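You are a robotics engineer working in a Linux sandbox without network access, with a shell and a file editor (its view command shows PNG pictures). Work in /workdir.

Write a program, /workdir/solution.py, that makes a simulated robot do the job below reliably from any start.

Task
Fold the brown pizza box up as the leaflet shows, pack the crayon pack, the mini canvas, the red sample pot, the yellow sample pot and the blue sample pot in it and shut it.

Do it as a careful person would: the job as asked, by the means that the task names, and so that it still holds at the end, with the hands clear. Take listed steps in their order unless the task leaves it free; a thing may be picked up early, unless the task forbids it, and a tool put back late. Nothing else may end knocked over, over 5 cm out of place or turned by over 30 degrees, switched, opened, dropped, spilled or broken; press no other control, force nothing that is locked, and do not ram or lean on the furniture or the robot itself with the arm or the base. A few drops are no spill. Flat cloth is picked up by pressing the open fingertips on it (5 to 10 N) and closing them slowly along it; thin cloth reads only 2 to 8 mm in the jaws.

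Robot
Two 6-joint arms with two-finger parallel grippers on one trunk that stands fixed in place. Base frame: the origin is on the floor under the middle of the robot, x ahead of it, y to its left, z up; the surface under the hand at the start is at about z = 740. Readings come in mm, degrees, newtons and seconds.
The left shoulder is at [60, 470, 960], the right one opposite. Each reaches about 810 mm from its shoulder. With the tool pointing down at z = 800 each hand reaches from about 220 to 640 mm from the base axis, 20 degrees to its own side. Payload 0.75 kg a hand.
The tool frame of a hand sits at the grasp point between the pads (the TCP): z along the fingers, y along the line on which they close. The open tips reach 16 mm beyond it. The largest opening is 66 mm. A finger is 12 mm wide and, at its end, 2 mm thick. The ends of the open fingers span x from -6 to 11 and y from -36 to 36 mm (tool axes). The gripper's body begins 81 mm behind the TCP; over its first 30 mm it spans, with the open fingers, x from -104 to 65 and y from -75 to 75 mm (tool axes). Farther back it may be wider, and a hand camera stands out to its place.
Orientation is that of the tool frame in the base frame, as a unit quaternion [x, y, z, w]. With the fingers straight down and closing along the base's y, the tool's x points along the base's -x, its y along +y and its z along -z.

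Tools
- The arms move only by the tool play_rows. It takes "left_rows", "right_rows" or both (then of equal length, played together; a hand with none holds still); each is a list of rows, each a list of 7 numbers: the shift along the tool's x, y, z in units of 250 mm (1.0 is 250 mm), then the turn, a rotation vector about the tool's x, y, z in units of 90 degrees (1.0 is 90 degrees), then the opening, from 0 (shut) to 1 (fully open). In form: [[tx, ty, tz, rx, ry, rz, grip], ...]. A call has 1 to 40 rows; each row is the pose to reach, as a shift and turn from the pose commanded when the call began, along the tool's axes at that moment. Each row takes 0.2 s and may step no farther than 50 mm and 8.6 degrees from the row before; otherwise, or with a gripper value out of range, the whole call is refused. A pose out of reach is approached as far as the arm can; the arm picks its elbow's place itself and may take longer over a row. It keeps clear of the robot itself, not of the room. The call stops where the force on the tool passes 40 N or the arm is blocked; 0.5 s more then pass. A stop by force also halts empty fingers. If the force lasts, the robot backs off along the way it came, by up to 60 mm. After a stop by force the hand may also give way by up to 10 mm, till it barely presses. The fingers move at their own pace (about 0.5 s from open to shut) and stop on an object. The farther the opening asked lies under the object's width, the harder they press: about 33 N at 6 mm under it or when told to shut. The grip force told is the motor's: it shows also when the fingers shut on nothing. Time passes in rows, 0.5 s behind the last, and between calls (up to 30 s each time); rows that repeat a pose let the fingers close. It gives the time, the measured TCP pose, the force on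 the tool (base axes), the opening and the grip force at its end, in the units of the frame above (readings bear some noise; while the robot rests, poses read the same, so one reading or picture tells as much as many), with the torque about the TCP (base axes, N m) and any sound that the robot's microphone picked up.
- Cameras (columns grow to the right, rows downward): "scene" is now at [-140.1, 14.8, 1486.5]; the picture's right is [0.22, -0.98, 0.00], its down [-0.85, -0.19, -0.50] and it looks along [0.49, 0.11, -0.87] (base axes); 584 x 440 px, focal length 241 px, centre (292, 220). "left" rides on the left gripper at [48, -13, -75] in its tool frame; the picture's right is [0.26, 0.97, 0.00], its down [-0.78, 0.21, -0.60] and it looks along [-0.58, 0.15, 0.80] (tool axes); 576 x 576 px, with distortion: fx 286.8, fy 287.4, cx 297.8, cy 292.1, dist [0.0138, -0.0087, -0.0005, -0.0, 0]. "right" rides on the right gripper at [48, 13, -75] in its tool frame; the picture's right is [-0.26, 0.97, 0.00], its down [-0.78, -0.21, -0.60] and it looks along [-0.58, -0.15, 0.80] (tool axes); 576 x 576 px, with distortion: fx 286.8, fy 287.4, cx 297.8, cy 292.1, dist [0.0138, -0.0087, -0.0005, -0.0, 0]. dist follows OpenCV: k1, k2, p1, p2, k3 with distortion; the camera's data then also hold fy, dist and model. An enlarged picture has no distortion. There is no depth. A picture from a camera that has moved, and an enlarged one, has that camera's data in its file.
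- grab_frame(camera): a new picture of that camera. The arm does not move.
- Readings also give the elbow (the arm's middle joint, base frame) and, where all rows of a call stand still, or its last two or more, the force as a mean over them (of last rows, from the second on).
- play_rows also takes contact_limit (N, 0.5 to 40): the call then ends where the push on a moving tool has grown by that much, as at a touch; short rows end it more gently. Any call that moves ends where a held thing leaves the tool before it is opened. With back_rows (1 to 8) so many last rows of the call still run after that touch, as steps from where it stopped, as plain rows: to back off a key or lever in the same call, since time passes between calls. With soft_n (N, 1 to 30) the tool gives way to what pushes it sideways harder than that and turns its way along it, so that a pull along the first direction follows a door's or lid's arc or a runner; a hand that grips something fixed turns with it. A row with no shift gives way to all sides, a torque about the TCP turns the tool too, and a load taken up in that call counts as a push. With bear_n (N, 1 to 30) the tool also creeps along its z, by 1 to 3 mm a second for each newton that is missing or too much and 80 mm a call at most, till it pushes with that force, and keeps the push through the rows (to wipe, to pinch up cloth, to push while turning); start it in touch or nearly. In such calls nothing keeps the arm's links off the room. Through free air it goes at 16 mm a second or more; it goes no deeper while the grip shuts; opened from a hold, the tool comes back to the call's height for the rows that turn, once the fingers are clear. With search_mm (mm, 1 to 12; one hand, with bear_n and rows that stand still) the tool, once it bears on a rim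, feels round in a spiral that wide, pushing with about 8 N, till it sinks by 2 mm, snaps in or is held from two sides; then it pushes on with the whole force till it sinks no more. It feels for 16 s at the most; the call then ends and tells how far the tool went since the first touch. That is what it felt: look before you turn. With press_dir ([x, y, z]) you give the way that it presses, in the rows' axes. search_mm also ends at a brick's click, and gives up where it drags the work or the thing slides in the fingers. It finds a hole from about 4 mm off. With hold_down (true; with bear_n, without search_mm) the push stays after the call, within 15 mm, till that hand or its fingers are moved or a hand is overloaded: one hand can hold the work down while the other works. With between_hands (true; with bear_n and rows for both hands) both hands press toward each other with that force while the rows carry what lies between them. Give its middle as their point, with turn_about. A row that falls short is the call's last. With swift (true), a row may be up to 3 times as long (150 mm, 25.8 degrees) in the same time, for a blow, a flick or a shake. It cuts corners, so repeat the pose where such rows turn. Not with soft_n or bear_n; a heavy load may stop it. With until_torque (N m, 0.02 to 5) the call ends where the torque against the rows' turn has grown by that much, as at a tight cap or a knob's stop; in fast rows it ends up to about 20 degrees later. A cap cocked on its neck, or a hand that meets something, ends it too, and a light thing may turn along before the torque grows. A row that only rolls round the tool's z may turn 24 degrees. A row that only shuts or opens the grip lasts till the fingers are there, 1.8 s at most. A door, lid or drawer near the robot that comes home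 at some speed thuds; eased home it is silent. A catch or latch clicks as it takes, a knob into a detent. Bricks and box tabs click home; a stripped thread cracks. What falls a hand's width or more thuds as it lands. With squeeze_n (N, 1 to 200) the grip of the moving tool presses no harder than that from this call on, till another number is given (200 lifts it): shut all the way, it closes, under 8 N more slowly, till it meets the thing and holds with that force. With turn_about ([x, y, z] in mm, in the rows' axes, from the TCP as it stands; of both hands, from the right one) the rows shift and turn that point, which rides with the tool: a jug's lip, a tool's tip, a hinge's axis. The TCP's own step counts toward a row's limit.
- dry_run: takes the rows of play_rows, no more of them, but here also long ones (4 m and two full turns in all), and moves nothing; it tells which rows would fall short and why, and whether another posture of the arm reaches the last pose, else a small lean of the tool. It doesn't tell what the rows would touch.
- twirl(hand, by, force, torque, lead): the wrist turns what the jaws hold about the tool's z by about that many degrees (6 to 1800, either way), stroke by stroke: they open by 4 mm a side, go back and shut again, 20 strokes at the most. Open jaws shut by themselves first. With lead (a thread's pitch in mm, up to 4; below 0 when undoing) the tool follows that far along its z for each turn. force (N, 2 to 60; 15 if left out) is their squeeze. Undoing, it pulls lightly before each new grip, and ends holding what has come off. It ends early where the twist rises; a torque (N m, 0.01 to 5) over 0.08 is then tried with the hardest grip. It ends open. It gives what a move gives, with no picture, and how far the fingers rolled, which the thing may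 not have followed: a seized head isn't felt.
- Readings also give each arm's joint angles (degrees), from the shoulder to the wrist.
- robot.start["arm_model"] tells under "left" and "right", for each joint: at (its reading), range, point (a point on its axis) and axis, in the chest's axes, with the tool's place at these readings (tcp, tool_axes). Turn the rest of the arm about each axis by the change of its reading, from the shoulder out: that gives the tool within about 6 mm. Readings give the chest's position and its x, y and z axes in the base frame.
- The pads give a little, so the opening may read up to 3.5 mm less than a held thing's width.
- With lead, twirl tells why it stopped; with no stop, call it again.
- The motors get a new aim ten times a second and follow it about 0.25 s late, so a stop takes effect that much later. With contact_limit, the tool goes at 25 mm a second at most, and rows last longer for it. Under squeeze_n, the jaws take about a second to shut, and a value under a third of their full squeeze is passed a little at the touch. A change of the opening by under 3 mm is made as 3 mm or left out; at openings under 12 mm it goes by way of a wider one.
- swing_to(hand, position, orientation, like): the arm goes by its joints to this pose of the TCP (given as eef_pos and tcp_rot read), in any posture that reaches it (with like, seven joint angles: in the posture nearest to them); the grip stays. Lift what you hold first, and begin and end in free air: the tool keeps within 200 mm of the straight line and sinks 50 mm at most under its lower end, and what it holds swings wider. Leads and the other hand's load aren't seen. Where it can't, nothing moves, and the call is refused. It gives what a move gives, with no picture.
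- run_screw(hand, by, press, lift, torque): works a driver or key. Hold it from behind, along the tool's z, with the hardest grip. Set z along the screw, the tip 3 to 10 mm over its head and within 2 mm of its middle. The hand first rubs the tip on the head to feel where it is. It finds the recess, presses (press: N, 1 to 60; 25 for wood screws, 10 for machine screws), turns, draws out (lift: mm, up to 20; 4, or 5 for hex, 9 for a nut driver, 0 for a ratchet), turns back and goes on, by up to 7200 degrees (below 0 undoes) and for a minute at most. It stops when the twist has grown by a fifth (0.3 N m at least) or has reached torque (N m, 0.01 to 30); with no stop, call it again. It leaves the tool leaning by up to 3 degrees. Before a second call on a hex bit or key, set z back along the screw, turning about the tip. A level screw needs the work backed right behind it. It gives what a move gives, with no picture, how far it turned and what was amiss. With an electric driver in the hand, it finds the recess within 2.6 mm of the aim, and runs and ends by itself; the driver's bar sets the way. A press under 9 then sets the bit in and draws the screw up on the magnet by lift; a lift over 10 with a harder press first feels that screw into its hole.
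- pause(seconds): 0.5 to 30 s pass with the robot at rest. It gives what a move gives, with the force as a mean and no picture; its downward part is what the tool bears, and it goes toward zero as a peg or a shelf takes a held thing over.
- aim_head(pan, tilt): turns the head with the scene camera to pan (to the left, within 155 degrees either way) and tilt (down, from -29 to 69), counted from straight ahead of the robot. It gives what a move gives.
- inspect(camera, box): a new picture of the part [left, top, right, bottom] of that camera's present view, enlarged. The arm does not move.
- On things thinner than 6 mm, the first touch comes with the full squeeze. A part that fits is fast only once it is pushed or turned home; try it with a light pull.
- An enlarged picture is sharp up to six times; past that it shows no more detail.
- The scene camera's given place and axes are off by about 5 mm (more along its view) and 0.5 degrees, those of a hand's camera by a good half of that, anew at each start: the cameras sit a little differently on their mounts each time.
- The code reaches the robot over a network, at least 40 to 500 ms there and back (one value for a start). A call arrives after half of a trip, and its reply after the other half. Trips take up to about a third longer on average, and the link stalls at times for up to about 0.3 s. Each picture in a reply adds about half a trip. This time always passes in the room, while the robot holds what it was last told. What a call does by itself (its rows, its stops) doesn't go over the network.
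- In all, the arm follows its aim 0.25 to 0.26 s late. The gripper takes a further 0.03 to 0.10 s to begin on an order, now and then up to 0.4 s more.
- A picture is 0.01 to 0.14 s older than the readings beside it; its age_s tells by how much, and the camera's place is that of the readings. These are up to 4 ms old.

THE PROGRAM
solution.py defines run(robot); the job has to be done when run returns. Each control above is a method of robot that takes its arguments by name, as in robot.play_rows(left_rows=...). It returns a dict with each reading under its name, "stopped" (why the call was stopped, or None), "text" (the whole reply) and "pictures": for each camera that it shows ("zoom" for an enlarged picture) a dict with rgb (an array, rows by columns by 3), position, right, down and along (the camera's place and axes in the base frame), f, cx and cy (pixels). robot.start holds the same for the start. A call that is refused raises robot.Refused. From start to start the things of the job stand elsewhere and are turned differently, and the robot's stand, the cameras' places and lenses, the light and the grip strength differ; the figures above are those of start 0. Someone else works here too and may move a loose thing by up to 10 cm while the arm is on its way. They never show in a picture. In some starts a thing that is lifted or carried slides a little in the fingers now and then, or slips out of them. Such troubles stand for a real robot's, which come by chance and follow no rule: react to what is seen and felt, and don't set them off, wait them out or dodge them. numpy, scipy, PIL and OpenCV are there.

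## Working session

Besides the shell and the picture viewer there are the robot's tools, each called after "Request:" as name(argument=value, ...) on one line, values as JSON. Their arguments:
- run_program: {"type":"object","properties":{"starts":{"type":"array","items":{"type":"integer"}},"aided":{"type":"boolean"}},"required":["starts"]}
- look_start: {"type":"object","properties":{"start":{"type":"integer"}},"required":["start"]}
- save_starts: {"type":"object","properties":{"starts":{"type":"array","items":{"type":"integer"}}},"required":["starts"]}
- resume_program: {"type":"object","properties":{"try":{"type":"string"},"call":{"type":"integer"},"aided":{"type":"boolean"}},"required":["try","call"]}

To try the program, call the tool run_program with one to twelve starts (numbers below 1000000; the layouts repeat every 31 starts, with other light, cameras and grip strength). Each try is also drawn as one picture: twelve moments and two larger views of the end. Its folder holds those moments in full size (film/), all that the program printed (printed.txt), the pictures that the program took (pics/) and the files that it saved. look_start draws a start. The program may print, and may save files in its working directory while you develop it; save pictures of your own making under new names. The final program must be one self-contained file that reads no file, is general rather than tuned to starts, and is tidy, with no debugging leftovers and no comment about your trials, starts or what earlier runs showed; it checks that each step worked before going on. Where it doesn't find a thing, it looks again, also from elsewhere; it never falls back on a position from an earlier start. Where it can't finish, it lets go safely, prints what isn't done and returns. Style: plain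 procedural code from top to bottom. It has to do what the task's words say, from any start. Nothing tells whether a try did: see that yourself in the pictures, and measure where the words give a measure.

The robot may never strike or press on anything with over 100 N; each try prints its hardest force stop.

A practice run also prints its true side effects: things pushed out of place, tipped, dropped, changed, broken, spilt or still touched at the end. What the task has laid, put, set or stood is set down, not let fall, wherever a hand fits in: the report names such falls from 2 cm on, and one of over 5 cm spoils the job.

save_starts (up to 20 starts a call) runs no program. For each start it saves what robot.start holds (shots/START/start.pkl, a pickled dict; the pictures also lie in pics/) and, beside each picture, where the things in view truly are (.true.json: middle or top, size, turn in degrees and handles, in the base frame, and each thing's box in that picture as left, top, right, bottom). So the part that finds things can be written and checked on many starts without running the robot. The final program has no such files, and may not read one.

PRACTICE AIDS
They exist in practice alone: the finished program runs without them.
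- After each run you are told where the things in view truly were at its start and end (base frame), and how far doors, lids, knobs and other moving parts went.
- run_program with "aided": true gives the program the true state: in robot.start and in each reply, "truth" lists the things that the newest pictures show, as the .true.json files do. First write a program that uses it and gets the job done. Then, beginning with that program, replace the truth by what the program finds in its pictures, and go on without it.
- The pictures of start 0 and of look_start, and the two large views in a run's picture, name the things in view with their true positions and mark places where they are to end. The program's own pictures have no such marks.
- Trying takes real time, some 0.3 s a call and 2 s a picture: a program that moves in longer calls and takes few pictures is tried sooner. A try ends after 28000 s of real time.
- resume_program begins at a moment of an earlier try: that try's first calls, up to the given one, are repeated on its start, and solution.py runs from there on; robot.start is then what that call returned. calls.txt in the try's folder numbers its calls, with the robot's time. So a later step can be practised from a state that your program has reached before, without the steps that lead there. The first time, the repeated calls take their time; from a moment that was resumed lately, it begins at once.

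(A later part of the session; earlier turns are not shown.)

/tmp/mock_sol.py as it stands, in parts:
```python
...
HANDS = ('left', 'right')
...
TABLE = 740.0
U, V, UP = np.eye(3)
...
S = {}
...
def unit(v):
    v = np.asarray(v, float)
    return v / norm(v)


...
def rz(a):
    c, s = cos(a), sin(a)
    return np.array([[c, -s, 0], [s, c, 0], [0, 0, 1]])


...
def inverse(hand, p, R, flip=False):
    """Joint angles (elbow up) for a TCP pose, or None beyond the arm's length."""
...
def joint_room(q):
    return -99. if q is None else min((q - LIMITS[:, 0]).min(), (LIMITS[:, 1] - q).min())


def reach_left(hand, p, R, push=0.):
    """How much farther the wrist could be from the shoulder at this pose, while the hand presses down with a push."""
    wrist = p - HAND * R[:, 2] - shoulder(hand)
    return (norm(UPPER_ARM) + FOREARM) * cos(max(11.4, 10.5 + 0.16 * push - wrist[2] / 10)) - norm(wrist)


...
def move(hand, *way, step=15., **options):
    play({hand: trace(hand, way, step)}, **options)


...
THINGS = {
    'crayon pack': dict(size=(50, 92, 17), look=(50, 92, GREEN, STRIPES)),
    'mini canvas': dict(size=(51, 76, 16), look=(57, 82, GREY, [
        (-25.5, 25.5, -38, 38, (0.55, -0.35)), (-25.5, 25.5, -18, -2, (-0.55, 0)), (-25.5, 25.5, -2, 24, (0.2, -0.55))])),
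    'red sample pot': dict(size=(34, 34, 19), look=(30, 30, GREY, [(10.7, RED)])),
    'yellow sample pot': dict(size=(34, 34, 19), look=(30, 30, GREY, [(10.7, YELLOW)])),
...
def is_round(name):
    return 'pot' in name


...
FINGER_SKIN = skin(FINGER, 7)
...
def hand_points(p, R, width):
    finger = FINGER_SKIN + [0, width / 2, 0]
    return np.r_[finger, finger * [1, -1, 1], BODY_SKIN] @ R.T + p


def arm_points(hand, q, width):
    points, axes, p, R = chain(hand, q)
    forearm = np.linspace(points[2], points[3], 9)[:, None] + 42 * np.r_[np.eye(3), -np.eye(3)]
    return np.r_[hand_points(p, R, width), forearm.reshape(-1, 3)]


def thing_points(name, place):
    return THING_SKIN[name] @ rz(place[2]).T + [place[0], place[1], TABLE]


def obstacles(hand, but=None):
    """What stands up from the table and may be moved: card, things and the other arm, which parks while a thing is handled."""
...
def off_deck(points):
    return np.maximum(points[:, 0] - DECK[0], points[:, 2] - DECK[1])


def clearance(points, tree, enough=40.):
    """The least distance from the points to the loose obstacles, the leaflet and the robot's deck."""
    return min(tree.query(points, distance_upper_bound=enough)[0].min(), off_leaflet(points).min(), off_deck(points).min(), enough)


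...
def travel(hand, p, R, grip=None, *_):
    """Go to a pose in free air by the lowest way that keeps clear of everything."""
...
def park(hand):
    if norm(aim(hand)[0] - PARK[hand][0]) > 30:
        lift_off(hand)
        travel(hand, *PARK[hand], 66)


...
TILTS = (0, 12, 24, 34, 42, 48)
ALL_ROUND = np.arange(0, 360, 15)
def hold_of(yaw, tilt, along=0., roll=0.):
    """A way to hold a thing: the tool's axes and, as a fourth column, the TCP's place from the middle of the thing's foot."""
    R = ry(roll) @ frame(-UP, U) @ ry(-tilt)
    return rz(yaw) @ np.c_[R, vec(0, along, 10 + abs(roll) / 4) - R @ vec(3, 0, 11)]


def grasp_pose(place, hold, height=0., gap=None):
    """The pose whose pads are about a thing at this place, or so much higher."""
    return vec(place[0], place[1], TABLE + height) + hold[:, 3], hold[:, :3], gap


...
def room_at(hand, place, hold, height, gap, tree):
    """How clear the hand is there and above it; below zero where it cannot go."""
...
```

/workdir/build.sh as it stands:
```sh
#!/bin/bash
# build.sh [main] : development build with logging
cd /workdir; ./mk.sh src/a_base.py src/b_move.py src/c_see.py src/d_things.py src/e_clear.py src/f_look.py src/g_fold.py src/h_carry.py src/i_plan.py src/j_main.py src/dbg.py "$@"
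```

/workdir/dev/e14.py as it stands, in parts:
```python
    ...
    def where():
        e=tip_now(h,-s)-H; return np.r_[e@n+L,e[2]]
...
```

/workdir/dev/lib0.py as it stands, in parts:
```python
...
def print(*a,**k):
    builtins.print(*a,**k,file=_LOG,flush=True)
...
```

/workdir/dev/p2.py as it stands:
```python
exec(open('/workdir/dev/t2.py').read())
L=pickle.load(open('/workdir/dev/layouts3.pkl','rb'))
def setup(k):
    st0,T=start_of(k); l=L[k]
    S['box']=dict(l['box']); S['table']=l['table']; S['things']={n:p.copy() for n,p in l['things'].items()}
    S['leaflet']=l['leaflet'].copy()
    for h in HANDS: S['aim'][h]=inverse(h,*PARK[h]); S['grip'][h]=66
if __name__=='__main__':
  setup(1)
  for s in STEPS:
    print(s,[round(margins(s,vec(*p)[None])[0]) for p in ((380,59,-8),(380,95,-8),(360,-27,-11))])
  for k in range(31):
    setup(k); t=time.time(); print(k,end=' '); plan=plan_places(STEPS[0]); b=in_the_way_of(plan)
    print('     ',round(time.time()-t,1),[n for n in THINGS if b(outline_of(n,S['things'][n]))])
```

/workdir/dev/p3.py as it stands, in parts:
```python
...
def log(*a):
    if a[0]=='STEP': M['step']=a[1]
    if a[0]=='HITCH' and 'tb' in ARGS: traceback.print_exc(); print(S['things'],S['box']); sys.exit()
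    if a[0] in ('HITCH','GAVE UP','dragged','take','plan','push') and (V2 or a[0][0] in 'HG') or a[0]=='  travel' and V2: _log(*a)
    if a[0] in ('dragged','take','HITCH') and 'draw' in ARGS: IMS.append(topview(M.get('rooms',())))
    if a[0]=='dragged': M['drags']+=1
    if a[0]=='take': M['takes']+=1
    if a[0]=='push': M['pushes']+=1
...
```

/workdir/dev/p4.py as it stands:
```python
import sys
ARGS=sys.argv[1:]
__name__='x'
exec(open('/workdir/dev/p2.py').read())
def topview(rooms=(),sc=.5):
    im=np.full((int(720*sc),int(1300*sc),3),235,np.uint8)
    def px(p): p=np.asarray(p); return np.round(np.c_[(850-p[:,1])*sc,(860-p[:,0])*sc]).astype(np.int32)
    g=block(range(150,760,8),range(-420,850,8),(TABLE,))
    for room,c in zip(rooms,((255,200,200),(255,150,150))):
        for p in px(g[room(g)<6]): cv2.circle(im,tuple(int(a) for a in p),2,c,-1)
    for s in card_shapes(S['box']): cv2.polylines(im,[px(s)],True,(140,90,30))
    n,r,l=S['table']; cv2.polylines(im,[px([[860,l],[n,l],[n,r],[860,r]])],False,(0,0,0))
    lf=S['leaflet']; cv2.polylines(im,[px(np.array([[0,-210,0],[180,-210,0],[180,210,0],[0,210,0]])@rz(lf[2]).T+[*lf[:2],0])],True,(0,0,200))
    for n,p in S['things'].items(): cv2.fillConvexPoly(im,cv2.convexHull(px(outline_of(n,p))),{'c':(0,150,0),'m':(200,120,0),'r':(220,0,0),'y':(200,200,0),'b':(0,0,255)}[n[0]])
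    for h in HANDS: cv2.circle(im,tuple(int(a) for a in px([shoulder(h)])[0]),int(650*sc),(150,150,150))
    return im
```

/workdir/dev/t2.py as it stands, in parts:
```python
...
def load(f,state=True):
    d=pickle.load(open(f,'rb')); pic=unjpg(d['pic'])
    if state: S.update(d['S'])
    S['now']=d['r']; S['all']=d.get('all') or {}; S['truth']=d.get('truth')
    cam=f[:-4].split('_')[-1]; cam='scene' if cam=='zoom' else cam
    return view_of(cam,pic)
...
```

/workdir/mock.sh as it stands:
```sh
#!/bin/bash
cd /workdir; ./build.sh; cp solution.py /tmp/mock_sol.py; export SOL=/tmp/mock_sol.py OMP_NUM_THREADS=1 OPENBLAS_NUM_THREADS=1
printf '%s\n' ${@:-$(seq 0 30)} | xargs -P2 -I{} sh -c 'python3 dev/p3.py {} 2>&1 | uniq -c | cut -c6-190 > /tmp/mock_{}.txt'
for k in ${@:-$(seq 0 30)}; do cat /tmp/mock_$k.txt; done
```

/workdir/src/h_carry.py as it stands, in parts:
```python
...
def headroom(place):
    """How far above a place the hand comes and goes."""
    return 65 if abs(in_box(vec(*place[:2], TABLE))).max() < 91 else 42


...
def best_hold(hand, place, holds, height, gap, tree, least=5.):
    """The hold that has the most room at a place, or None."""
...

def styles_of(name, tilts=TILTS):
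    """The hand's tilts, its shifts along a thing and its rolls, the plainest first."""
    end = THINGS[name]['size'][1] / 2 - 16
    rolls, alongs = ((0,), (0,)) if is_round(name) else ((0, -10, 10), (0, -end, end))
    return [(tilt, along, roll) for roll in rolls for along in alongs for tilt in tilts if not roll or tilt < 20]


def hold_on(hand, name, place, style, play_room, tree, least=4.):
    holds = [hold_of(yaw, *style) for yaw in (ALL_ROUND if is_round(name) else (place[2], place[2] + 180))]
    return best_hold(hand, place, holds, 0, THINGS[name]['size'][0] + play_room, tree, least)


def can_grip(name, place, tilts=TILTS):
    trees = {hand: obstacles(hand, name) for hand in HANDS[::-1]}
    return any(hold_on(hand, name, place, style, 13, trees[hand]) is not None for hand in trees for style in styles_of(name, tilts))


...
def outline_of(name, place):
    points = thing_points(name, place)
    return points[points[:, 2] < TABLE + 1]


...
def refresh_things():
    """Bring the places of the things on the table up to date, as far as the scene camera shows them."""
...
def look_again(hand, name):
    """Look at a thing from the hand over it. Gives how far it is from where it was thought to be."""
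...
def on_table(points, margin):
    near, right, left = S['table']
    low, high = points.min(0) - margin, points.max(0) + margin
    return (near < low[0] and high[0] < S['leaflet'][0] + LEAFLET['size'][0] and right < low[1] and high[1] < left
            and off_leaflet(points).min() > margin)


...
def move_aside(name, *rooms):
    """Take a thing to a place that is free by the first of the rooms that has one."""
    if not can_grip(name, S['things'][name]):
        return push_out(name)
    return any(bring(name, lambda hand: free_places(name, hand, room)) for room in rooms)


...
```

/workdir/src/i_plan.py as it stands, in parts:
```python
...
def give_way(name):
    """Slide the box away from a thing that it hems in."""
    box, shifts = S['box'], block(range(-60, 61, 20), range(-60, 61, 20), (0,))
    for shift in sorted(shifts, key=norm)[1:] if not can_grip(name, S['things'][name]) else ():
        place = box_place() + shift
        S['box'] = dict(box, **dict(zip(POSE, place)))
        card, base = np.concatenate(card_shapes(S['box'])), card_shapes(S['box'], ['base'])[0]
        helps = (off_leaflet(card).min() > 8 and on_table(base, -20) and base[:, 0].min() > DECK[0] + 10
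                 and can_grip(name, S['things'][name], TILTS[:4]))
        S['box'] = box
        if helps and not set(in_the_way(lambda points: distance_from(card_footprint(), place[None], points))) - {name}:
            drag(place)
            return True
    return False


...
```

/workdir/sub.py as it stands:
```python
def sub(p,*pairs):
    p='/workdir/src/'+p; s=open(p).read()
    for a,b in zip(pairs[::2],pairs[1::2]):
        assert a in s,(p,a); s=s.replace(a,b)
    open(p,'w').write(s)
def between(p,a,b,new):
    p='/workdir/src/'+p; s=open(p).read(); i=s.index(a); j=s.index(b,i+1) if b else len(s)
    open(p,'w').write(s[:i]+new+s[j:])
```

```bash
cd /workdir; sleep 100; for k in $(seq 0 30); do cat /tmp/mock_$k.txt; done; ls -la /tmp/mock_*.txt | tail -31 | awk '{print $8,$9}' | tr '\n' ' '; pgrep -af p3.py
```

```text
 1 0 cpu 31 min 19.4 drags 2 takes 9 pushes 0 [] {}
 1 1 cpu 24 min 17.0 drags 1 takes 5 pushes 0 [] {}
 1 2 cpu 32 min 20.0 drags 2 takes 9 pushes 0 [] {}
 1 3 cpu 36 min 19.1 drags 2 takes 7 pushes 1 [] {}
 1 4 cpu 25 min 17.7 drags 3 takes 5 pushes 0 [] {}
 1 5 cpu 28 min 19.6 drags 2 takes 8 pushes 1 [] {}
 1 6 cpu 27 min 19.4 drags 3 takes 8 pushes 0 [] {}
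 1 7 cpu 25 min 19.0 drags 2 takes 7 pushes 0 [] {}
 1 8 cpu 24 min 18.7 drags 3 takes 7 pushes 0 [] {}
 1 9 cpu 25 min 19.6 drags 3 takes 9 pushes 0 [] {}
 1 10 cpu 23 min 17.8 drags 1 takes 7 pushes 0 [] {}
 1 11 cpu 25 min 20.0 drags 3 takes 8 pushes 1 [] {}
 1 12 cpu 18 min 19.8 drags 2 takes 9 pushes 0 [] {}
 1 13 cpu 24 min 19.3 drags 3 takes 8 pushes 0 [] {}
 1 14 cpu 20 min 17.0 drags 1 takes 5 pushes 0 [] {}
 1 15 cpu 20 min 19.5 drags 3 takes 8 pushes 0 [] {}
 1 16 cpu 23 min 19.2 drags 4 takes 6 pushes 0 [] {}
 1 17 cpu 15 min 18.0 drags 2 takes 6 pushes 0 [] {}
 1 18 cpu 18 min 19.0 drags 3 takes 7 pushes 0 [] {}
 1 19 cpu 17 min 18.8 drags 2 takes 8 pushes 0 [] {}
 1 20 cpu 19 min 18.0 drags 2 takes 6 pushes 0 [] {}
 1 21 cpu 24 min 18.9 drags 2 takes 8 pushes 0 [] {}
 1 22 cpu 27 min 19.6 drags 3 takes 8 pushes 0 [] {}
 1 23 cpu 25 min 18.5 drags 2 takes 7 pushes 0 [] {}
 1 24 cpu 24 min 19.5 drags 3 takes 8 pushes 0 [] {}
 1 25 cpu 27 min 19.8 drags 4 takes 7 pushes 0 [] {}
 1 26 cpu 32 min 20.4 drags 2 takes 9 pushes 0 [] {}
 1 27 cpu 23 min 17.4 drags 2 takes 5 pushes 0 [] {}
 1 28 cpu 41 min 23.6 drags 7 takes 11 pushes 0 [] {}
 1 30 cpu 25 min 18.9 drags 2 takes 7 pushes 0 [] {}
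10:53 /tmp/mock_1.txt 10:56 /tmp/mock_10.txt 10:56 /tmp/mock_11.txt 10:56 /tmp/mock_12.txt 10:56 /tmp/mock_13.txt 10:57 /tmp/mock_14.txt 10:57 /tmp/mock_15.txt 10:57 /tmp/mock_16.txt 10:57 /tmp/mock_17.txt 10:57 /tmp/mock_18.txt 10:57 /tmp/mock_19.txt 10:54 /tmp/mock_2.txt 10:58 /tmp/mock_20.txt 10:58 /tmp/mock_21.txt 10:58 /tmp/mock_22.txt 10:58 /tmp/mock_23.txt 10:59 /tmp/mock_24.txt 10:59 /tmp/mock_25.txt 10:59 /tmp/mock_26.txt 10:59 /tmp/mock_27.txt 11:00 /tmp/mock_28.txt 10:59 /tmp/mock_29.txt 10:54 /tmp/mock_3.txt 11:00 /tmp/mock_30.txt 10:54 /tmp/mock_4.txt 10:55 /tmp/mock_5.txt 10:55 /tmp/mock_6.txt 10:55 /tmp/mock_7.txt 10:55 /tmp/mock_8.txt 10:56 /tmp/mock_9.txt 10:53 /tmp/mock_all.txt 13998 xargs -P2 -I{} sh -c python3 dev/p3.py {} 2>&1 | uniq -c | cut -c6-190 > /tmp/mock_{}.txt
14170 sh -c python3 dev/p3.py 29 2>&1 | uniq -c | cut -c6-190 > /tmp/mock_29.txt
```

```bash
cd /workdir; cat dev/p3.py; timeout 100 python3 dev/p3.py 29 v 2>&1 | cut -c1-260 | head -80
```

```text
import sys
ARGS=sys.argv[1:]
__name__='x'
exec(open('/workdir/dev/p4.py').read()); IMS=[]
import traceback
M=dict(rows=0,calls=0,pics=0)
def call(name,**a):
    M['calls']+=1
    if name=='pause': M['rows']+=5*a['seconds']
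S['aim']={h:inverse(h,*PARK[h]) for h in HANDS}; S['grip']=dict(left=66,right=66)
def joints(h): return S['aim'][h]
def opening(h):
    if S['grip'][h]<1 and M.get('w'): return M['w']
    return S['grip'][h]
def play(tracks,rest=True,**o):
    M['calls']+=1; M['rows']+=max(len(t) for t in tracks.values())+2*rest
    for h,t in tracks.items():
        for q,g,f in t:
            pts=arm_points(h,q,g); d=min(off_deck(pts).min(),off_leaflet(pts).min()); r=reach_left(h,*forward(h,q))
            if d<-1 or r<-3 or joint_room(q)<3: M['bad'].setdefault((M['step'],h,sys._getframe(2).f_code.co_name),[]).append((d,r,joint_room(q)))
        S['aim'][h],S['grip'][h],S['push'][h]=t[-1]
def settle(h): pass
def st(*a): pass
def hook(*a): pass
def get_ready(): pass
def refresh_things(): M['pics']+=1
def look_again(h,n):
    M['pics']+=1; M['w']=THINGS[n]['size'][0]
    if MV and not is_packed(n) and n not in M['moved'] and len(M['moved'])<2 and M['rng'].random()<.4 and M.get('last')!=n:
        for _ in range(30):
            a=M['rng'].uniform(0,360); new=S['things'][n]+M['rng'].uniform(40,95)*vec(cos(a),sin(a),0)+vec(0,0,M['rng'].uniform(-12,12)); o=outline_of(n,new)
            if on_table(o,3) and o[:,0].min()>185 and gap_to_others(n,new)>5 and distance_from(card_footprint(),box_place()[None],o).min()>5:
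                M['moved'][n]=new.round(); S['things'][n]=new; return 50
    M['last']=n
    return 0
MV=int(os.environ.get('MV',0))
def observe(*loose,hand=None):
    M['pics']+=1+bool(hand); c=sys._getframe(1).f_code.co_name; b=S['box']; M['w']=0
    if c in('fold','fold_ear'): b[loose[0]]=60. if loose[0]=='flap' else 88.

    if c=='lift_by_edge': b[loose[0]]=15.
    if c=='raise_front': b['front']=45.
    if c=='roll_front': S['heard']='click'
    if c=='raise_back' and loose: b['back']=18. if len(loose)==1 else 28.
    return 0
_log=log
def log(*a):
    if a[0]=='STEP': M['step']=a[1]
    if a[0]=='HITCH' and 'tb' in ARGS: traceback.print_exc(); print(S['things'],S['box']); sys.exit()
    if a[0] in ('HITCH','GAVE UP','dragged','take','plan','push') and (V2 or a[0][0] in 'HG') or a[0]=='  travel' and V2: _log(*a)
    if a[0] in ('dragged','take','HITCH') and 'draw' in ARGS: IMS.append(topview(M.get('rooms',())))
    if a[0]=='dragged': M['drags']+=1
    if a[0]=='take': M['takes']+=1
    if a[0]=='push': M['pushes']+=1
V2='v' in ARGS
_ca=clear_away
def clear_away(plan): M['rooms']=room_left_by(plan),room_left_by(plan[:1]); return _ca(plan)
_begin=begin
for k in [int(a) for a in ARGS if a.isdigit()] or range(31):
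    begin=_begin; setup(k); begin=lambda r:None; M.update(rows=0,calls=0,pics=0,bad={},step='',drags=0,takes=0,pushes=0,moved={},rng=np.random.default_rng(k+100*MV)); t=time.time()
    S['table']=(min(S['table'][0],np.concatenate(card_shapes(S['box']))[:,0].min()),*S['table'][1:])
    try: run(S['robot'])
    except Exception: traceback.print_exc()
    print(k,'cpu',round(time.time()-t),'min',round((M['rows']*.2+M['calls']*.9+M['pics']*1.)/60,1),'drags',M['drags'],'takes',M['takes'],'pushes',M['pushes'],list(M['moved'].values()),{kk:np.min(v,0).round() for kk,v in M['bad'].items()},flush=True)
if 'draw' in ARGS: sheet(IMS[:12],4,420)
```

```bash
cd /workdir; pkill -f p3.py; cat dev/p4.py | head -40; timeout 100 python3 -u dev/p3.py 29 v > /tmp/o29.txt 2>&1; cut -c1-300 /tmp/o29.txt | head -80
```

```text
import sys
ARGS=sys.argv[1:]
__name__='x'
exec(open('/workdir/dev/p2.py').read())
def topview(rooms=(),sc=.5):
    im=np.full((int(720*sc),int(1300*sc),3),235,np.uint8)
    def px(p): p=np.asarray(p); return np.round(np.c_[(850-p[:,1])*sc,(860-p[:,0])*sc]).astype(np.int32)
    g=block(range(150,760,8),range(-420,850,8),(TABLE,))
    for room,c in zip(rooms,((255,200,200),(255,150,150))):
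        for p in px(g[room(g)<6]): cv2.circle(im,tuple(int(a) for a in p),2,c,-1)
    for s in card_shapes(S['box']): cv2.polylines(im,[px(s)],True,(140,90,30))
    n,r,l=S['table']; cv2.polylines(im,[px([[860,l],[n,l],[n,r],[860,r]])],False,(0,0,0))
    lf=S['leaflet']; cv2.polylines(im,[px(np.array([[0,-210,0],[180,-210,0],[180,210,0],[0,210,0]])@rz(lf[2]).T+[*lf[:2],0])],True,(0,0,200))
    for n,p in S['things'].items(): cv2.fillConvexPoly(im,cv2.convexHull(px(outline_of(n,p))),{'c':(0,150,0),'m':(200,120,0),'r':(220,0,0),'y':(200,200,0),'b':(0,0,255)}[n[0]])
    for h in HANDS: cv2.circle(im,tuple(int(a) for a in px([shoulder(h)])[0]),int(650*sc),(150,150,150))
    return im
plan far side [360.0 97.0 10.0] (near side [380.0 90.0 0.0] 1) (far wing [330.0 -25.0 -4.0] 16) (near wing [330.0 -25.0 -12.0] 11) least 1
take crayon pack right height 0.0 width 50 tilt 0.0 off 0.0 to [322.0 -224.0 90.0]
plan near side [360.0 97.0 10.0] (near side [380.0 90.0 0.0] 1) (far wing [330.0 -25.0 -4.0] 16) (near wing [330.0 -25.0 -12.0] 11) least 1
dragged (right left) [360.0 97.0 10.0] [380.0 90.0 0.0] [380.0 90.0 0.0]
plan near side [380.0 90.0 0.0] (far wing [330.0 -25.0 -4.0] 16) (near wing [330.0 -25.0 -12.0] 11) least 1
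plan far back ear [380.0 90.0 0.0] (far wing [330.0 -25.0 -4.0] 16) (near wing [330.0 -25.0 -12.0] 11) least 6
plan near back ear [380.0 90.0 0.0] (far wing [330.0 -25.0 -4.0] 16) (near wing [330.0 -25.0 -12.0] 11) least 6
plan far front ear [380.0 90.0 0.0] (far wing [330.0 -25.0 -4.0] 16) (near wing [330.0 -25.0 -12.0] 11) least 6
plan near front ear [380.0 90.0 0.0] (far wing [330.0 -25.0 -4.0] 16) (near wing [330.0 -25.0 -12.0] 11) least 11
plan front [380.0 90.0 0.0] (far wing [330.0 -25.0 -4.0] 16) (near wing [330.0 -25.0 -12.0] 11) least 11
plan roll [380.0 90.0 0.0] (far wing [330.0 -25.0 -4.0] 16) (near wing [330.0 -25.0 -12.0] 11) least 11
plan far wing [380.0 90.0 0.0] (far wing [330.0 -25.0 -4.0] 16) (near wing [330.0 -25.0 -12.0] 11) least 11
dragged (left) [380.0 90.0 0.0] [330.0 -25.0 -4.0] [349.6 20.0 0.0]
plan far wing [349.6 20.0 0.0] (far wing [330.0 -25.0 -4.0] 16) (near wing [330.0 -25.0 -12.0] 11) least 11
dragged (right left) [349.6 20.0 0.0] [330.0 -25.0 -4.0] [330.0 -25.0 -4.0]
plan far wing [330.0 -25.0 -4.0] (near wing [330.0 -25.0 -12.0] 11) least 11
  travel left None 0 20 need -0.64 got 5.2
plan near wing [330.0 -25.0 -4.0] (near wing [330.0 -25.0 -12.0] 11) least 11
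dragged (right left) [330.0 -25.0 -4.0] [330.0 -25.0 -12.0] [330.0 -25.0 -12.0]
plan near wing [330.0 -25.0 -12.0] least 11
plan flap [330.0 -25.0 -12.0] least 13
plan back [330.0 -25.0 -12.0] least 34
plan pack [330.0 -25.0 -12.0] least 34
take crayon pack right height 0.0 width 50 tilt 0.0 off 0.0 to [296.1 -54.6 78.0]
plan pack [330.0 -25.0 -12.0] least 34
take red sample pot right height -0.0 width 34 tilt 0.0 off 0.0 to [372.1 -76.9 78.0]
plan pack [330.0 -25.0 -12.0] least 34
take yellow sample pot right height 0.0 width 34 tilt 0.0 off 0.0 to [384.5 -28.4 78.0]
plan pack [330.0 -25.0 -12.0] least 34
take blue sample pot right height 0.0 width 34 tilt 0.0 off 0.0 to [369.7 17.7 78.0]
plan pack [330.0 -25.0 -12.0] least 34
HITCH pack the mini canvas cannot be taken
plan pack [330.0 -25.0 -12.0] least 34
HITCH pack the mini canvas cannot be taken
plan pack [330.0 -25.0 -12.0] least 34
HITCH pack the mini canvas cannot be taken
plan pack [330.0 -25.0 -12.0] (pack [310.0 -25.0 -12.0] 51) least 14
dragged (right) [330.0 -25.0 -12.0] [310.0 -25.0 -12.0] [310.0 -25.0 -12.0]
plan pack [310.0 -25.0 -12.0] least 14
HITCH pack the mini canvas cannot be taken
plan pack [310.0 -25.0 -12.0] least 14
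HITCH pack the mini canvas cannot be taken
plan pack [310.0 -25.0 -12.0] least 14
HITCH pack the mini canvas cannot be taken
plan pack [310.0 -25.0 -12.0] least 14
HITCH pack the mini canvas cannot be taken
plan pack [310.0 -25.0 -12.0] (pack [310.0 -45.0 -12.0] 61) least 14
dragged (right) [310.0 -25.0 -12.0] [310.0 -45.0 -12.0] [310.0 -45.0 -12.0]
plan pack [310.0 -45.0 -12.0] least 14
```

```bash
cd /workdir; cat dev/p2.py | head -40; cat > /tmp/d29.py <<'E'
import sys
sys.argv=['x']
__name__='x'
exec(open('/workdir/dev/p4.py').read())
setup(29); print(S['things'],S['table'],S['leaflet'],S['box'])
from PIL import Image
Image.fromarray(topview(sc=.8)).save('/workdir/pics/a.png')
E
python3 /tmp/d29.py
```

```text
exec(open('/workdir/dev/t2.py').read())
L=pickle.load(open('/workdir/dev/layouts3.pkl','rb'))
def setup(k):
    st0,T=start_of(k); l=L[k]
    S['box']=dict(l['box']); S['table']=l['table']; S['things']={n:p.copy() for n,p in l['things'].items()}
    S['leaflet']=l['leaflet'].copy()
    for h in HANDS: S['aim'][h]=inverse(h,*PARK[h]); S['grip'][h]=66
if __name__=='__main__':
  setup(1)
  for s in STEPS:
    print(s,[round(margins(s,vec(*p)[None])[0]) for p in ((380,59,-8),(380,95,-8),(360,-27,-11))])
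  for k in range(31):
    setup(k); t=time.time(); print(k,end=' '); plan=plan_places(STEPS[0]); b=in_the_way_of(plan)
    print('     ',round(time.time()-t,1),[n for n in THINGS if b(outline_of(n,S['things'][n]))])
{'crayon pack': array([ 325., -194.,  -25.]), 'mini canvas': array([ 221., -218.,   12.]), 'red sample pot': array([ 438., -147.,  -39.]), 'yellow sample pot': array([ 532., -188.,  -93.]), 'blue sample pot': array([ 503., -130.,  -21.])} (np.float64(226.0), np.float64(-262.0), np.float64(608.0)) [532.1 205.    1.5] {'x': 360.0, 'y': 97.0, 'yaw': 10.0}
```

View /workdir/pics/a.png

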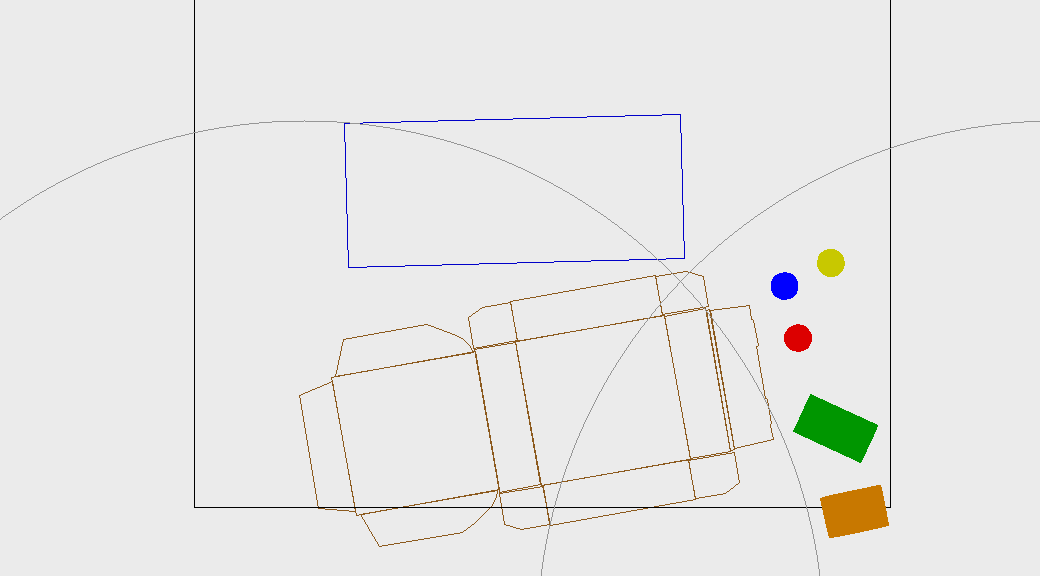

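```bash
cd /workdir; cat > /tmp/d29.py <<'E'
import sys
sys.argv=['x']
__name__='x'
exec(open('/workdir/dev/p4.py').read())
setup(29); S['table']=(178,-262,608); name='mini canvas'
for n in list(S['things']):
    if n!=name: del S['things'][n]
here=S['things'][name]; size=THINGS[name]['size']
tree=obstacles('right',name)
def why(hand,place,hold,height,gap):
    out=[]
    for rise in (0,22,42):
        p,R,_=grasp_pose(place,hold,height+rise); q=inverse(hand,p,R)
        if q is None: return None
        pts=arm_points(hand,q,gap)
        out.append((reach_left(hand,p,R),joint_room(q),q[4],off_deck(pts).min(),pts[2*len(FINGER_SKIN):,2].min()-TABLE))
    return np.min(out,0),q
print('grips')
for roll in (0,10,15,20,25,30,-10,-15,-20,-25,-30):
  for tilt in (0,12,24,34):
    for yaw in (here[2],here[2]+180):
        w=why('right',here,hold_of(yaw,tilt,0,roll),0,64)
        if w and w[0][3]>-3: print(roll,tilt,yaw,w[0].round(),w[1].round())
print('push')
for angle in (0,90,180,270):
    way=rz(here[2]+angle)@U; start=here-(size[angle%180>0]/2+15)*way
    best=[]
    for tilt in TILTS:
        for yaw in ALL_ROUND:
            w=why('right',start,hold_of(yaw,tilt),4,0)
            if w and w[0][0]>0 and w[0][1]>4: best.append((min(w[0][3],15),tilt,yaw,room_at('right',start,hold_of(yaw,tilt),4,0,tree)))
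    print(angle,start,sorted(best)[-4:])
E
python3 /tmp/d29.py; ls runs | grep 086; grep -n "canvas" runs/086_start91/log.txt | head -20; cat shots/29/pics/*scene*.true.json | python3 -c "
import json,sys
for t in json.load(sys.stdin): print(t if 'canvas' in t['name'] or 'table' in t['name'] else '',end='')"
```

```text
grips
15 0 12.0 [254.  46.  45.  -0.  74.] [ 50.  17. 123.  12.  52. 120.]
20 0 12.0 [241.  44.  51.   6.  67.] [ 49.  19. 120.  14.  58. 117.]
20 12 12.0 [214.  40.  59.   1.  60.] [ 54.  23. 114.   4.  66. 127.]
25 0 12.0 [227.  41.  56.  11.  59.] [ 47.  22. 117.  16.  63. 115.]
25 12 12.0 [201.  38.  64.   7.  53.] [ 52.  26. 111.   7.  70. 124.]
25 24 12.0 [173.  33.  73.   1.  44.] [ 57.  31. 105.  -1.  79. 130.]
30 0 12.0 [212.  39.  62.  12.  51.] [ 46.  25. 114.  17.  68. 113.]
30 12 12.0 [187.  36.  69.  12.  45.] [ 51.  28. 108.   9.  75. 121.]
30 24 12.0 [160.  31.  77.   6.  37.] [ 56.  33. 102.   1.  83. 127.]
30 34 12.0 [138.  27.  85.   0.  27.] [ 60.  37.  97.  -4.  90. 130.]
-10 12 192.0 [291.  46.  33.  -3.  71.] [ 47.  12. 131.  25.  40. -73.]
-15 0 192.0 [250.  46.  46.  -1.  74.] [ 51.  17. 122.  12.  53. -59.]
-15 12 192.0 [277.  48.  39.   3.  68.] [ 45.  15. 128.  26.  46. -75.]
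-15 24 192.0 [300.  44.  37.   2.  51.] [ 39.  14. 134.  43.  43. -95.]
-15 34 192.0 [312.  40.  41.   1.  36.] [  33.   15.  138.   59.   45. -114.]
-20 0 192.0 [237.  44.  51.   6.  67.] [ 49.  20. 119.  14.  58. -62.]
-20 12 192.0 [263.  46.  45.  10.  60.] [ 44.  17. 125.  27.  52. -76.]
-20 24 192.0 [285.  46.  43.   9.  49.] [ 37.  16. 131.  42.  49. -93.]
-20 34 192.0 [297.  43.  45.   8.  34.] [  32.   17.  135.   55.   49. -109.]
-25 0 192.0 [224.  41.  57.  11.  59.] [ 48.  22. 116.  16.  63. -64.]
-25 12 192.0 [249.  43.  51.  12.  53.] [ 42.  20. 122.  27.  57. -76.]
-25 24 192.0 [269.  43.  49.  13.  44.] [ 36.  19. 128.  41.  54. -91.]
-25 34 192.0 [282.  42.  50.  12.  32.] [  31.   20.  132.   53.   54. -105.]
-30 0 192.0 [209.  38.  62.  12.  51.] [ 46.  25. 113.  18.  68. -66.]
-30 12 192.0 [233.  41.  57.  13.  45.] [ 41.  23. 119.  28.  63. -76.]
-30 24 192.0 [253.  41.  54.  14.  37.] [ 35.  22. 125.  40.  59. -89.]
-30 34 192.0 [266.  40.  54.  13.  27.] [  30.   22.  129.   51.   59. -102.]
push
0 [ 181.4 -226.4   12. ] [(np.float64(-2.2142053549581817), 34, np.int64(270), np.float64(-2.2142053549581817)), (np.float64(-2.1626446398551593), 42, np.int64(270), np.float64(-2.1626446398551593)), (np.float64(-2.043479248596441), 24, np.int64(270), np.float64(-2.043479248596441)), (np.float64(-2.0146162016181393), 48, np.int64(270), np.float64(-2.0146162016181393))]
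90 [ 232.  -269.8   12. ] [(15, 48, np.int64(240), 15.0), (15, 48, np.int64(255), 15.0), (15, 48, np.int64(270), 15.0), (15, 48, np.int64(285), 15.0)]
180 [ 260.6 -209.6   12. ] [(15, 48, np.int64(270), 15.0), (15, 48, np.int64(285), 15.0), (15, 48, np.int64(300), 15.0), (15, 48, np.int64(345), 15.0)]
270 [ 210.  -166.2   12. ] [(15, 48, np.int64(255), 15.0), (15, 48, np.int64(270), 15.0), (15, 48, np.int64(285), 15.0), (15, 48, np.int64(300), 15.0)]
086_start65
086_start68
086_start72
086_start76
086_start77
086_start78
086_start79
086_start87
086_start90
086_start91
24:#46 141s spot scene mini canvas 0.64 [224.3 -214.8] 12.9
28:#47 141s spot scene mini canvas 0.38 [423.4 275.4] 36.1
29:#49 155s spot right mini canvas 0.88 [223.6 -216.5] 13.2
31:#50 155s spot scene mini canvas 0.63 [224.3 -214.4] 12.9
32:#50 155s spot scene mini canvas 0.63 [224.3 -214.4] 12.9
43:#58 175s spot scene mini canvas 0.64 [224.3 -214.4] 12.9
44:#58 175s spot scene mini canvas 0.64 [224.3 -214.4] 12.9
59:#84 235s spot scene mini canvas 0.64 [224.9 -214.3] 12.9
60:#84 235s spot scene mini canvas 0.64 [224.9 -214.3] 12.9
77:#105 293s spot scene mini canvas 0.64 [224.3 -214.4] 12.9
78:#105 293s spot scene mini canvas 0.64 [224.3 -214.4] 12.9
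91:#121 333s spot scene mini canvas 0.63 [224.3 -214.4] 12.9
92:#121 333s spot scene mini canvas 0.63 [224.3 -214.4] 12.9
105:#141 378s spot scene mini canvas 0.64 [224.9 -214.3] 12.9
106:#141 378s spot scene mini canvas 0.64 [224.9 -214.3] 12.9
121:#160 431s spot scene mini canvas 0.64 [224.3 -214.4] 12.9
122:#160 431s spot scene mini canvas 0.64 [224.3 -214.4] 12.9
135:#185 496s spot scene mini canvas 0.64 [224.9 -214.3] 12.9
136:#185 496s spot scene mini canvas 0.64 [224.9 -214.3] 12.9
148:#204 550s spot scene mini canvas 0.64 [224.9 -214.3] 12.9Traceback (most recent call last):
  File "<string>", line 3, in <module>
    for t in json.load(sys.stdin): print(t if 'canvas' in t['name'] or 'table' in t['name'] else '',end='')
                                                          ~^^^^^^^^
TypeError: string indices must be integers, not 'str'
```

```bash
cd /workdir; python3 - <<'E'
exec(open('/workdir/sub.py').read())
between('src/h_carry.py','def push_plans(name):','def move_aside(', '''def poking_holds(way, tilt, roll):
    """Holds for the shut fingers that bring their foremost low point, along a way, to a place."""
    for yaw in ALL_ROUND:
        hold = hold_of(yaw, tilt, 0, roll)
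        points = hand_points(hold[:, 3], hold[:, :3], 0)
        sink = points[:, 2].min() - 5
        hold[:, 3] -= sink * UP + (points[points[:, 2] < sink + 16] @ way).max() * way
        yield hold


def push_plans(name):
    """Ways to push or draw a thing with the shut fingers to where it can be gripped: the hand, its hold, and from where to where."""
    here, size = S['things'][name], THINGS[name]['size']
    leans = [(tilt, 0) for tilt in TILTS] + [(tilt, roll) for tilt in TILTS[:2] for roll in (-22, 22)]
    for (gap, least), length, angle, hand in itertools.product(((7, 4), (3, 1)), (20, 40, 70, 100), range(0, 360, 45 if is_round(name) else 90), HANDS[::-1]):
        way, tree = rz(here[2] + angle) @ U, obstacles(hand, name)
        goal, start = here + length * way, here - (size[angle % 180 > 0] / 2 + gap) * way
        if (on_table(outline_of(name, goal + 10 * way), -8) and can_grip(name, goal, TILTS[:4])
                and all(clearance(thing_points(name, at), tree) > 4 for at in np.linspace(here, goal + 10 * way, 6)[1:])):
            path = np.linspace(start, start + (gap + length + 5) * way, 6)
            for lean in leans:
                holds = [hold for hold in poking_holds(way, *lean) if all(room_at(hand, at, hold, 0, 0, tree) > least for at in path)]
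                if holds:
                    yield hand, best_hold(hand, start, holds, 0, 0, tree, least), start, path[-1], goal


def push_out(name):
    """Push a thing that cannot be gripped where it is to where it can. Gives False if there is no way."""
    for hand, hold, start, end, goal in push_plans(name):
        log('push', name, hand, S['things'][name], start, end, hold)
        way, before = unit(end - start), S['things'][name]
        park(HANDS[hand == 'left'])
        travel(hand, *grasp_pose(start, hold, 100, 0))
        if look_again(hand, name) < 8:
            shift = (S['things'][name] - before) * [1, 1, 0]
            move(hand, grasp_pose(start + shift, hold, 20), step=10, squeeze_n=200)
            move(hand, grasp_pose(start + shift, hold), step=5)
            move(hand, grasp_pose(end + shift, hold) + (2 * way,), step=5)
            S['things'][name] = goal + shift
            move(hand, grasp_pose(end - 5 * way, hold, 8), grasp_pose(end, hold, headroom(end)), step=10)
            park(hand)
            refresh_things()
        return True
    return False


''')
E
sed -n '/def push_plans/,/def move_aside/p' src/h_carry.py | tail -30; ./build.sh; timeout 200 python3 -u dev/p3.py 29 v > /tmp/o29.txt 2>&1; cut -c1-300 /tmp/o29.txt | grep -v ^plan | head -40
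```

```text
        way, tree = rz(here[2] + angle) @ U, obstacles(hand, name)
        goal, start = here + length * way, here - (size[angle % 180 > 0] / 2 + 15) * way
        if (on_table(outline_of(name, goal + 10 * way), 0) and can_grip(name, goal, TILTS[:4])
                and all(clearance(thing_points(name, at), tree) > 4 for at in np.linspace(here, goal + 10 * way, 6)[1:])):
            path = np.linspace(start, start + (length + 10) * way, 6)
            for tilt in TILTS:
                holds = [hold_of(yaw, tilt) for yaw in ALL_ROUND]
                hold = best_hold(hand, start, [hold for hold in holds if all(room_at(hand, at, hold, 4, 0, tree) > 4 for at in path)], 4, 0, tree, 4)
                if hold is not None:
                    yield hand, hold, start, path[-1]


def push_out(name):
    """Push a thing that cannot be gripped where it is to where it can. Gives False if there is no way."""
    for hand, hold, start, end in push_plans(name):
        log('push', name, hand, S['things'][name], start, end)
        way = unit(end - start)
        park(HANDS[hand == 'left'])
        travel(hand, *grasp_pose(start, hold, headroom(start), 0))
        move(hand, grasp_pose(start, hold, 4), step=8, squeeze_n=200)
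        move(hand, grasp_pose(end, hold, 4) + (2 * way,), step=5)
        S['things'][name] = S['things'][name] + end - start - 10 * way
        move(hand, grasp_pose(end - 5 * way, hold, 12), grasp_pose(end, hold, headroom(end)), step=10)
        park(hand)
        refresh_things()
        return True
    return False


def move_aside(name, *rooms):
take crayon pack right height 0.0 width 50 tilt 0.0 off 0.0 to [322.0 -224.0 90.0]
dragged (right left) [360.0 97.0 10.0] [380.0 90.0 0.0] [380.0 90.0 0.0]
dragged (left) [380.0 90.0 0.0] [330.0 -25.0 -4.0] [349.6 20.0 0.0]
dragged (right left) [349.6 20.0 0.0] [330.0 -25.0 -4.0] [330.0 -25.0 -4.0]
  travel left None 0 20 need -0.64 got 5.2
dragged (right left) [330.0 -25.0 -4.0] [330.0 -25.0 -12.0] [330.0 -25.0 -12.0]
take crayon pack right height 0.0 width 50 tilt 0.0 off 0.0 to [296.1 -54.6 78.0]
take red sample pot right height -0.0 width 34 tilt 0.0 off 0.0 to [372.1 -76.9 78.0]
take yellow sample pot right height 0.0 width 34 tilt 0.0 off 0.0 to [384.5 -28.4 78.0]
take blue sample pot right height 0.0 width 34 tilt 0.0 off 0.0 to [369.7 17.7 78.0]
HITCH pack the mini canvas cannot be taken
HITCH pack the mini canvas cannot be taken
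HITCH pack the mini canvas cannot be taken
dragged (right) [330.0 -25.0 -12.0] [310.0 -25.0 -12.0] [310.0 -25.0 -12.0]
HITCH pack the mini canvas cannot be taken
HITCH pack the mini canvas cannot be taken
HITCH pack the mini canvas cannot be taken
HITCH pack the mini canvas cannot be taken
dragged (right) [310.0 -25.0 -12.0] [310.0 -45.0 -12.0] [310.0 -45.0 -12.0]
HITCH pack the mini canvas cannot be taken
HITCH pack the mini canvas cannot be taken
HITCH pack the mini canvas cannot be taken
HITCH pack the mini canvas cannot be taken
dragged (right) [310.0 -45.0 -12.0] [310.0 -65.0 -12.0] [310.0 -65.0 -12.0]
HITCH pack the mini canvas cannot be taken
HITCH pack the mini canvas cannot be taken
HITCH pack the mini canvas cannot be taken
HITCH pack the mini canvas cannot be taken
dragged (right) [310.0 -65.0 -12.0] [310.0 -45.0 -12.0] [310.0 -45.0 -12.0]
HITCH pack the mini canvas cannot be taken
HITCH pack the mini canvas cannot be takenTraceback (most recent call last):
  File "<stdin>", line 2, in <module>
  File "<string>", line 7, in between
FileNotFoundError: [Errno 2] No such file or directory: '/workdir/src/src/h_carry.py'
```

```bash
cd /workdir; cat sub.py; python3 - <<'E'
exec(open('/workdir/sub.py').read())
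between('h_carry.py','def push_plans(name):','def move_aside(', '''def poking_holds(way, tilt, roll):
    """Holds for the shut fingers that bring their foremost low point, along a way, to a place."""
    for yaw in ALL_ROUND:
        hold = hold_of(yaw, tilt, 0, roll)
        points = hand_points(hold[:, 3], hold[:, :3], 0)
        sink = points[:, 2].min() - 5
        hold[:, 3] -= sink * UP + (points[points[:, 2] < sink + 16] @ way).max() * way
        yield hold


def push_plans(name):
    """Ways to push or draw a thing with the shut fingers to where it can be gripped: the hand, its hold, from where
    to where the fingers go, and where the thing will then be."""
    here, size = S['things'][name], THINGS[name]['size']
    leans = [(tilt, 0) for tilt in TILTS] + [(tilt, roll) for tilt in TILTS[:2] for roll in (-22, 22)]
    angles = range(0, 360, 45 if is_round(name) else 90)
    for (gap, least), length, angle, hand in itertools.product(((7, 4), (3, 1)), (20, 40, 70, 100), angles, HANDS[::-1]):
        way, tree = rz(here[2] + angle) @ U, obstacles(hand, name)
        goal, start = here + length * way, here - (size[angle % 180 > 0] / 2 + gap) * way
        if (on_table(outline_of(name, goal + 10 * way), -8) and can_grip(name, goal, TILTS[:4])
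                and all(clearance(thing_points(name, at), tree) > 4 for at in np.linspace(here, goal + 10 * way, 6)[1:])):
            path = np.linspace(start, start + (gap + length + 5) * way, 6)
            for lean in leans:
                holds = [hold for hold in poking_holds(way, *lean) if all(room_at(hand, at, hold, 0, 0, tree) > least for at in path)]
                if holds:
                    yield hand, best_hold(hand, start, holds, 0, 0, tree, least), start, path[-1], goal


def push_out(name):
    """Push a thing that cannot be gripped where it is to where it can. Gives False if there is no way."""
    for hand, hold, start, end, goal in push_plans(name):
        log('push', name, hand, S['things'][name], start, end, hold)
        way, before = unit(end - start), S['things'][name]
        park(HANDS[hand == 'left'])
        travel(hand, *grasp_pose(start, hold, headroom(start), 0))
        move(hand, grasp_pose(start, hold, 20), step=10, squeeze_n=200)
        move(hand, grasp_pose(start, hold), step=5)
        move(hand, grasp_pose(end, hold) + (2 * way,), step=5)
        S['things'][name] = goal
        move(hand, grasp_pose(end - 5 * way, hold, 8), grasp_pose(end, hold, headroom(end)), step=10)
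        park(hand)
        refresh_things()
        return True
    return False


''')
E
./build.sh; timeout 200 python3 -u dev/p3.py 29 v > /tmp/o29.txt 2>&1; cut -c1-300 /tmp/o29.txt | grep -v ^plan | head -20
```

```text
def sub(p,*pairs):
    p='/workdir/src/'+p; s=open(p).read()
    for a,b in zip(pairs[::2],pairs[1::2]):
        assert a in s,(p,a); s=s.replace(a,b)
    open(p,'w').write(s)
def between(p,a,b,new):
    p='/workdir/src/'+p; s=open(p).read(); i=s.index(a); j=s.index(b,i+1) if b else len(s)
    open(p,'w').write(s[:i]+new+s[j:])
take crayon pack right height 0.0 width 50 tilt 0.0 off 0.0 to [322.0 -224.0 90.0]
dragged (right left) [360.0 97.0 10.0] [380.0 90.0 0.0] [380.0 90.0 0.0]
dragged (left) [380.0 90.0 0.0] [330.0 -25.0 -4.0] [349.6 20.0 0.0]
dragged (right left) [349.6 20.0 0.0] [330.0 -25.0 -4.0] [330.0 -25.0 -4.0]
  travel left None 0 20 need -0.64 got 5.2
dragged (right left) [330.0 -25.0 -4.0] [330.0 -25.0 -12.0] [330.0 -25.0 -12.0]
take crayon pack right height 0.0 width 50 tilt 0.0 off 0.0 to [296.1 -54.6 78.0]
take red sample pot right height -0.0 width 34 tilt 0.0 off 0.0 to [372.1 -76.9 78.0]
take yellow sample pot right height 0.0 width 34 tilt 0.0 off 0.0 to [384.5 -28.4 78.0]
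take blue sample pot right height 0.0 width 34 tilt 0.0 off 0.0 to [369.7 17.7 78.0]
push mini canvas right [221.0 -218.0 12.0] [193.1 -223.9 12.0] [220.5 -218.1 12.0] [-0.0 -0.9 -0.4 -4.4 -1.0 0.0 0.0 1.2 0.0 0.4 -0.9 21.0]
  travel right None 0 9 need 1.9 got 4.9
take mini canvas right height 0.0 width 51 tilt 10.0 off 0.0 to [304.6 19.2 78.0]
29 cpu 28 min 19.4 drags 4 takes 6 pushes 1 [] {}
```

```bash
cd /workdir; python3 - <<'E'
exec(open('/workdir/sub.py').read())
sub('h_carry.py','def styles_of(name, tilts=TILTS):','def styles_of(name):','for tilt in tilts if not roll','for tilt in TILTS if not roll',
 'def can_grip(name, place, tilts=TILTS):\n','def can_grip(name, place, plainly=False):\n',
 '''    return any(hold_on(hand, name, place, style, 13, trees[hand]) is not None for hand in trees for style in styles_of(name, tilts))''',
 '''    styles = styles_of(name)[:4 if plainly else None]
    return any(hold_on(hand, name, place, style, 13, trees[hand]) is not None for hand in trees for style in styles)''',
 'can_grip(name, goal, TILTS[:4])','can_grip(name, goal, True)')
sub('i_plan.py',"can_grip(name, S['things'][name], TILTS[:4])","can_grip(name, S['things'][name], True)")
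E
./mock.sh 29 3 5 11; ./build.sh
```

```text
 1 29 cpu 29 min 19.4 drags 4 takes 6 pushes 1 [] {}
 1 3 cpu 35 min 19.2 drags 2 takes 7 pushes 1 [] {}
26 HITCH pack the crayon pack cannot be taken
 1 GAVE UP not all things are packed (the crayon pack cannot be taken)
 1 Not done: not all things are packed (the crayon pack cannot be taken)
 1 5 cpu 74 min 21.1 drags 8 takes 7 pushes 0 [] {}
26 HITCH pack the crayon pack cannot be taken
 1 GAVE UP not all things are packed (the crayon pack cannot be taken)
 1 Not done: not all things are packed (the crayon pack cannot be taken)
 1 11 cpu 100 min 21.5 drags 9 takes 7 pushes 0 [] {}
```

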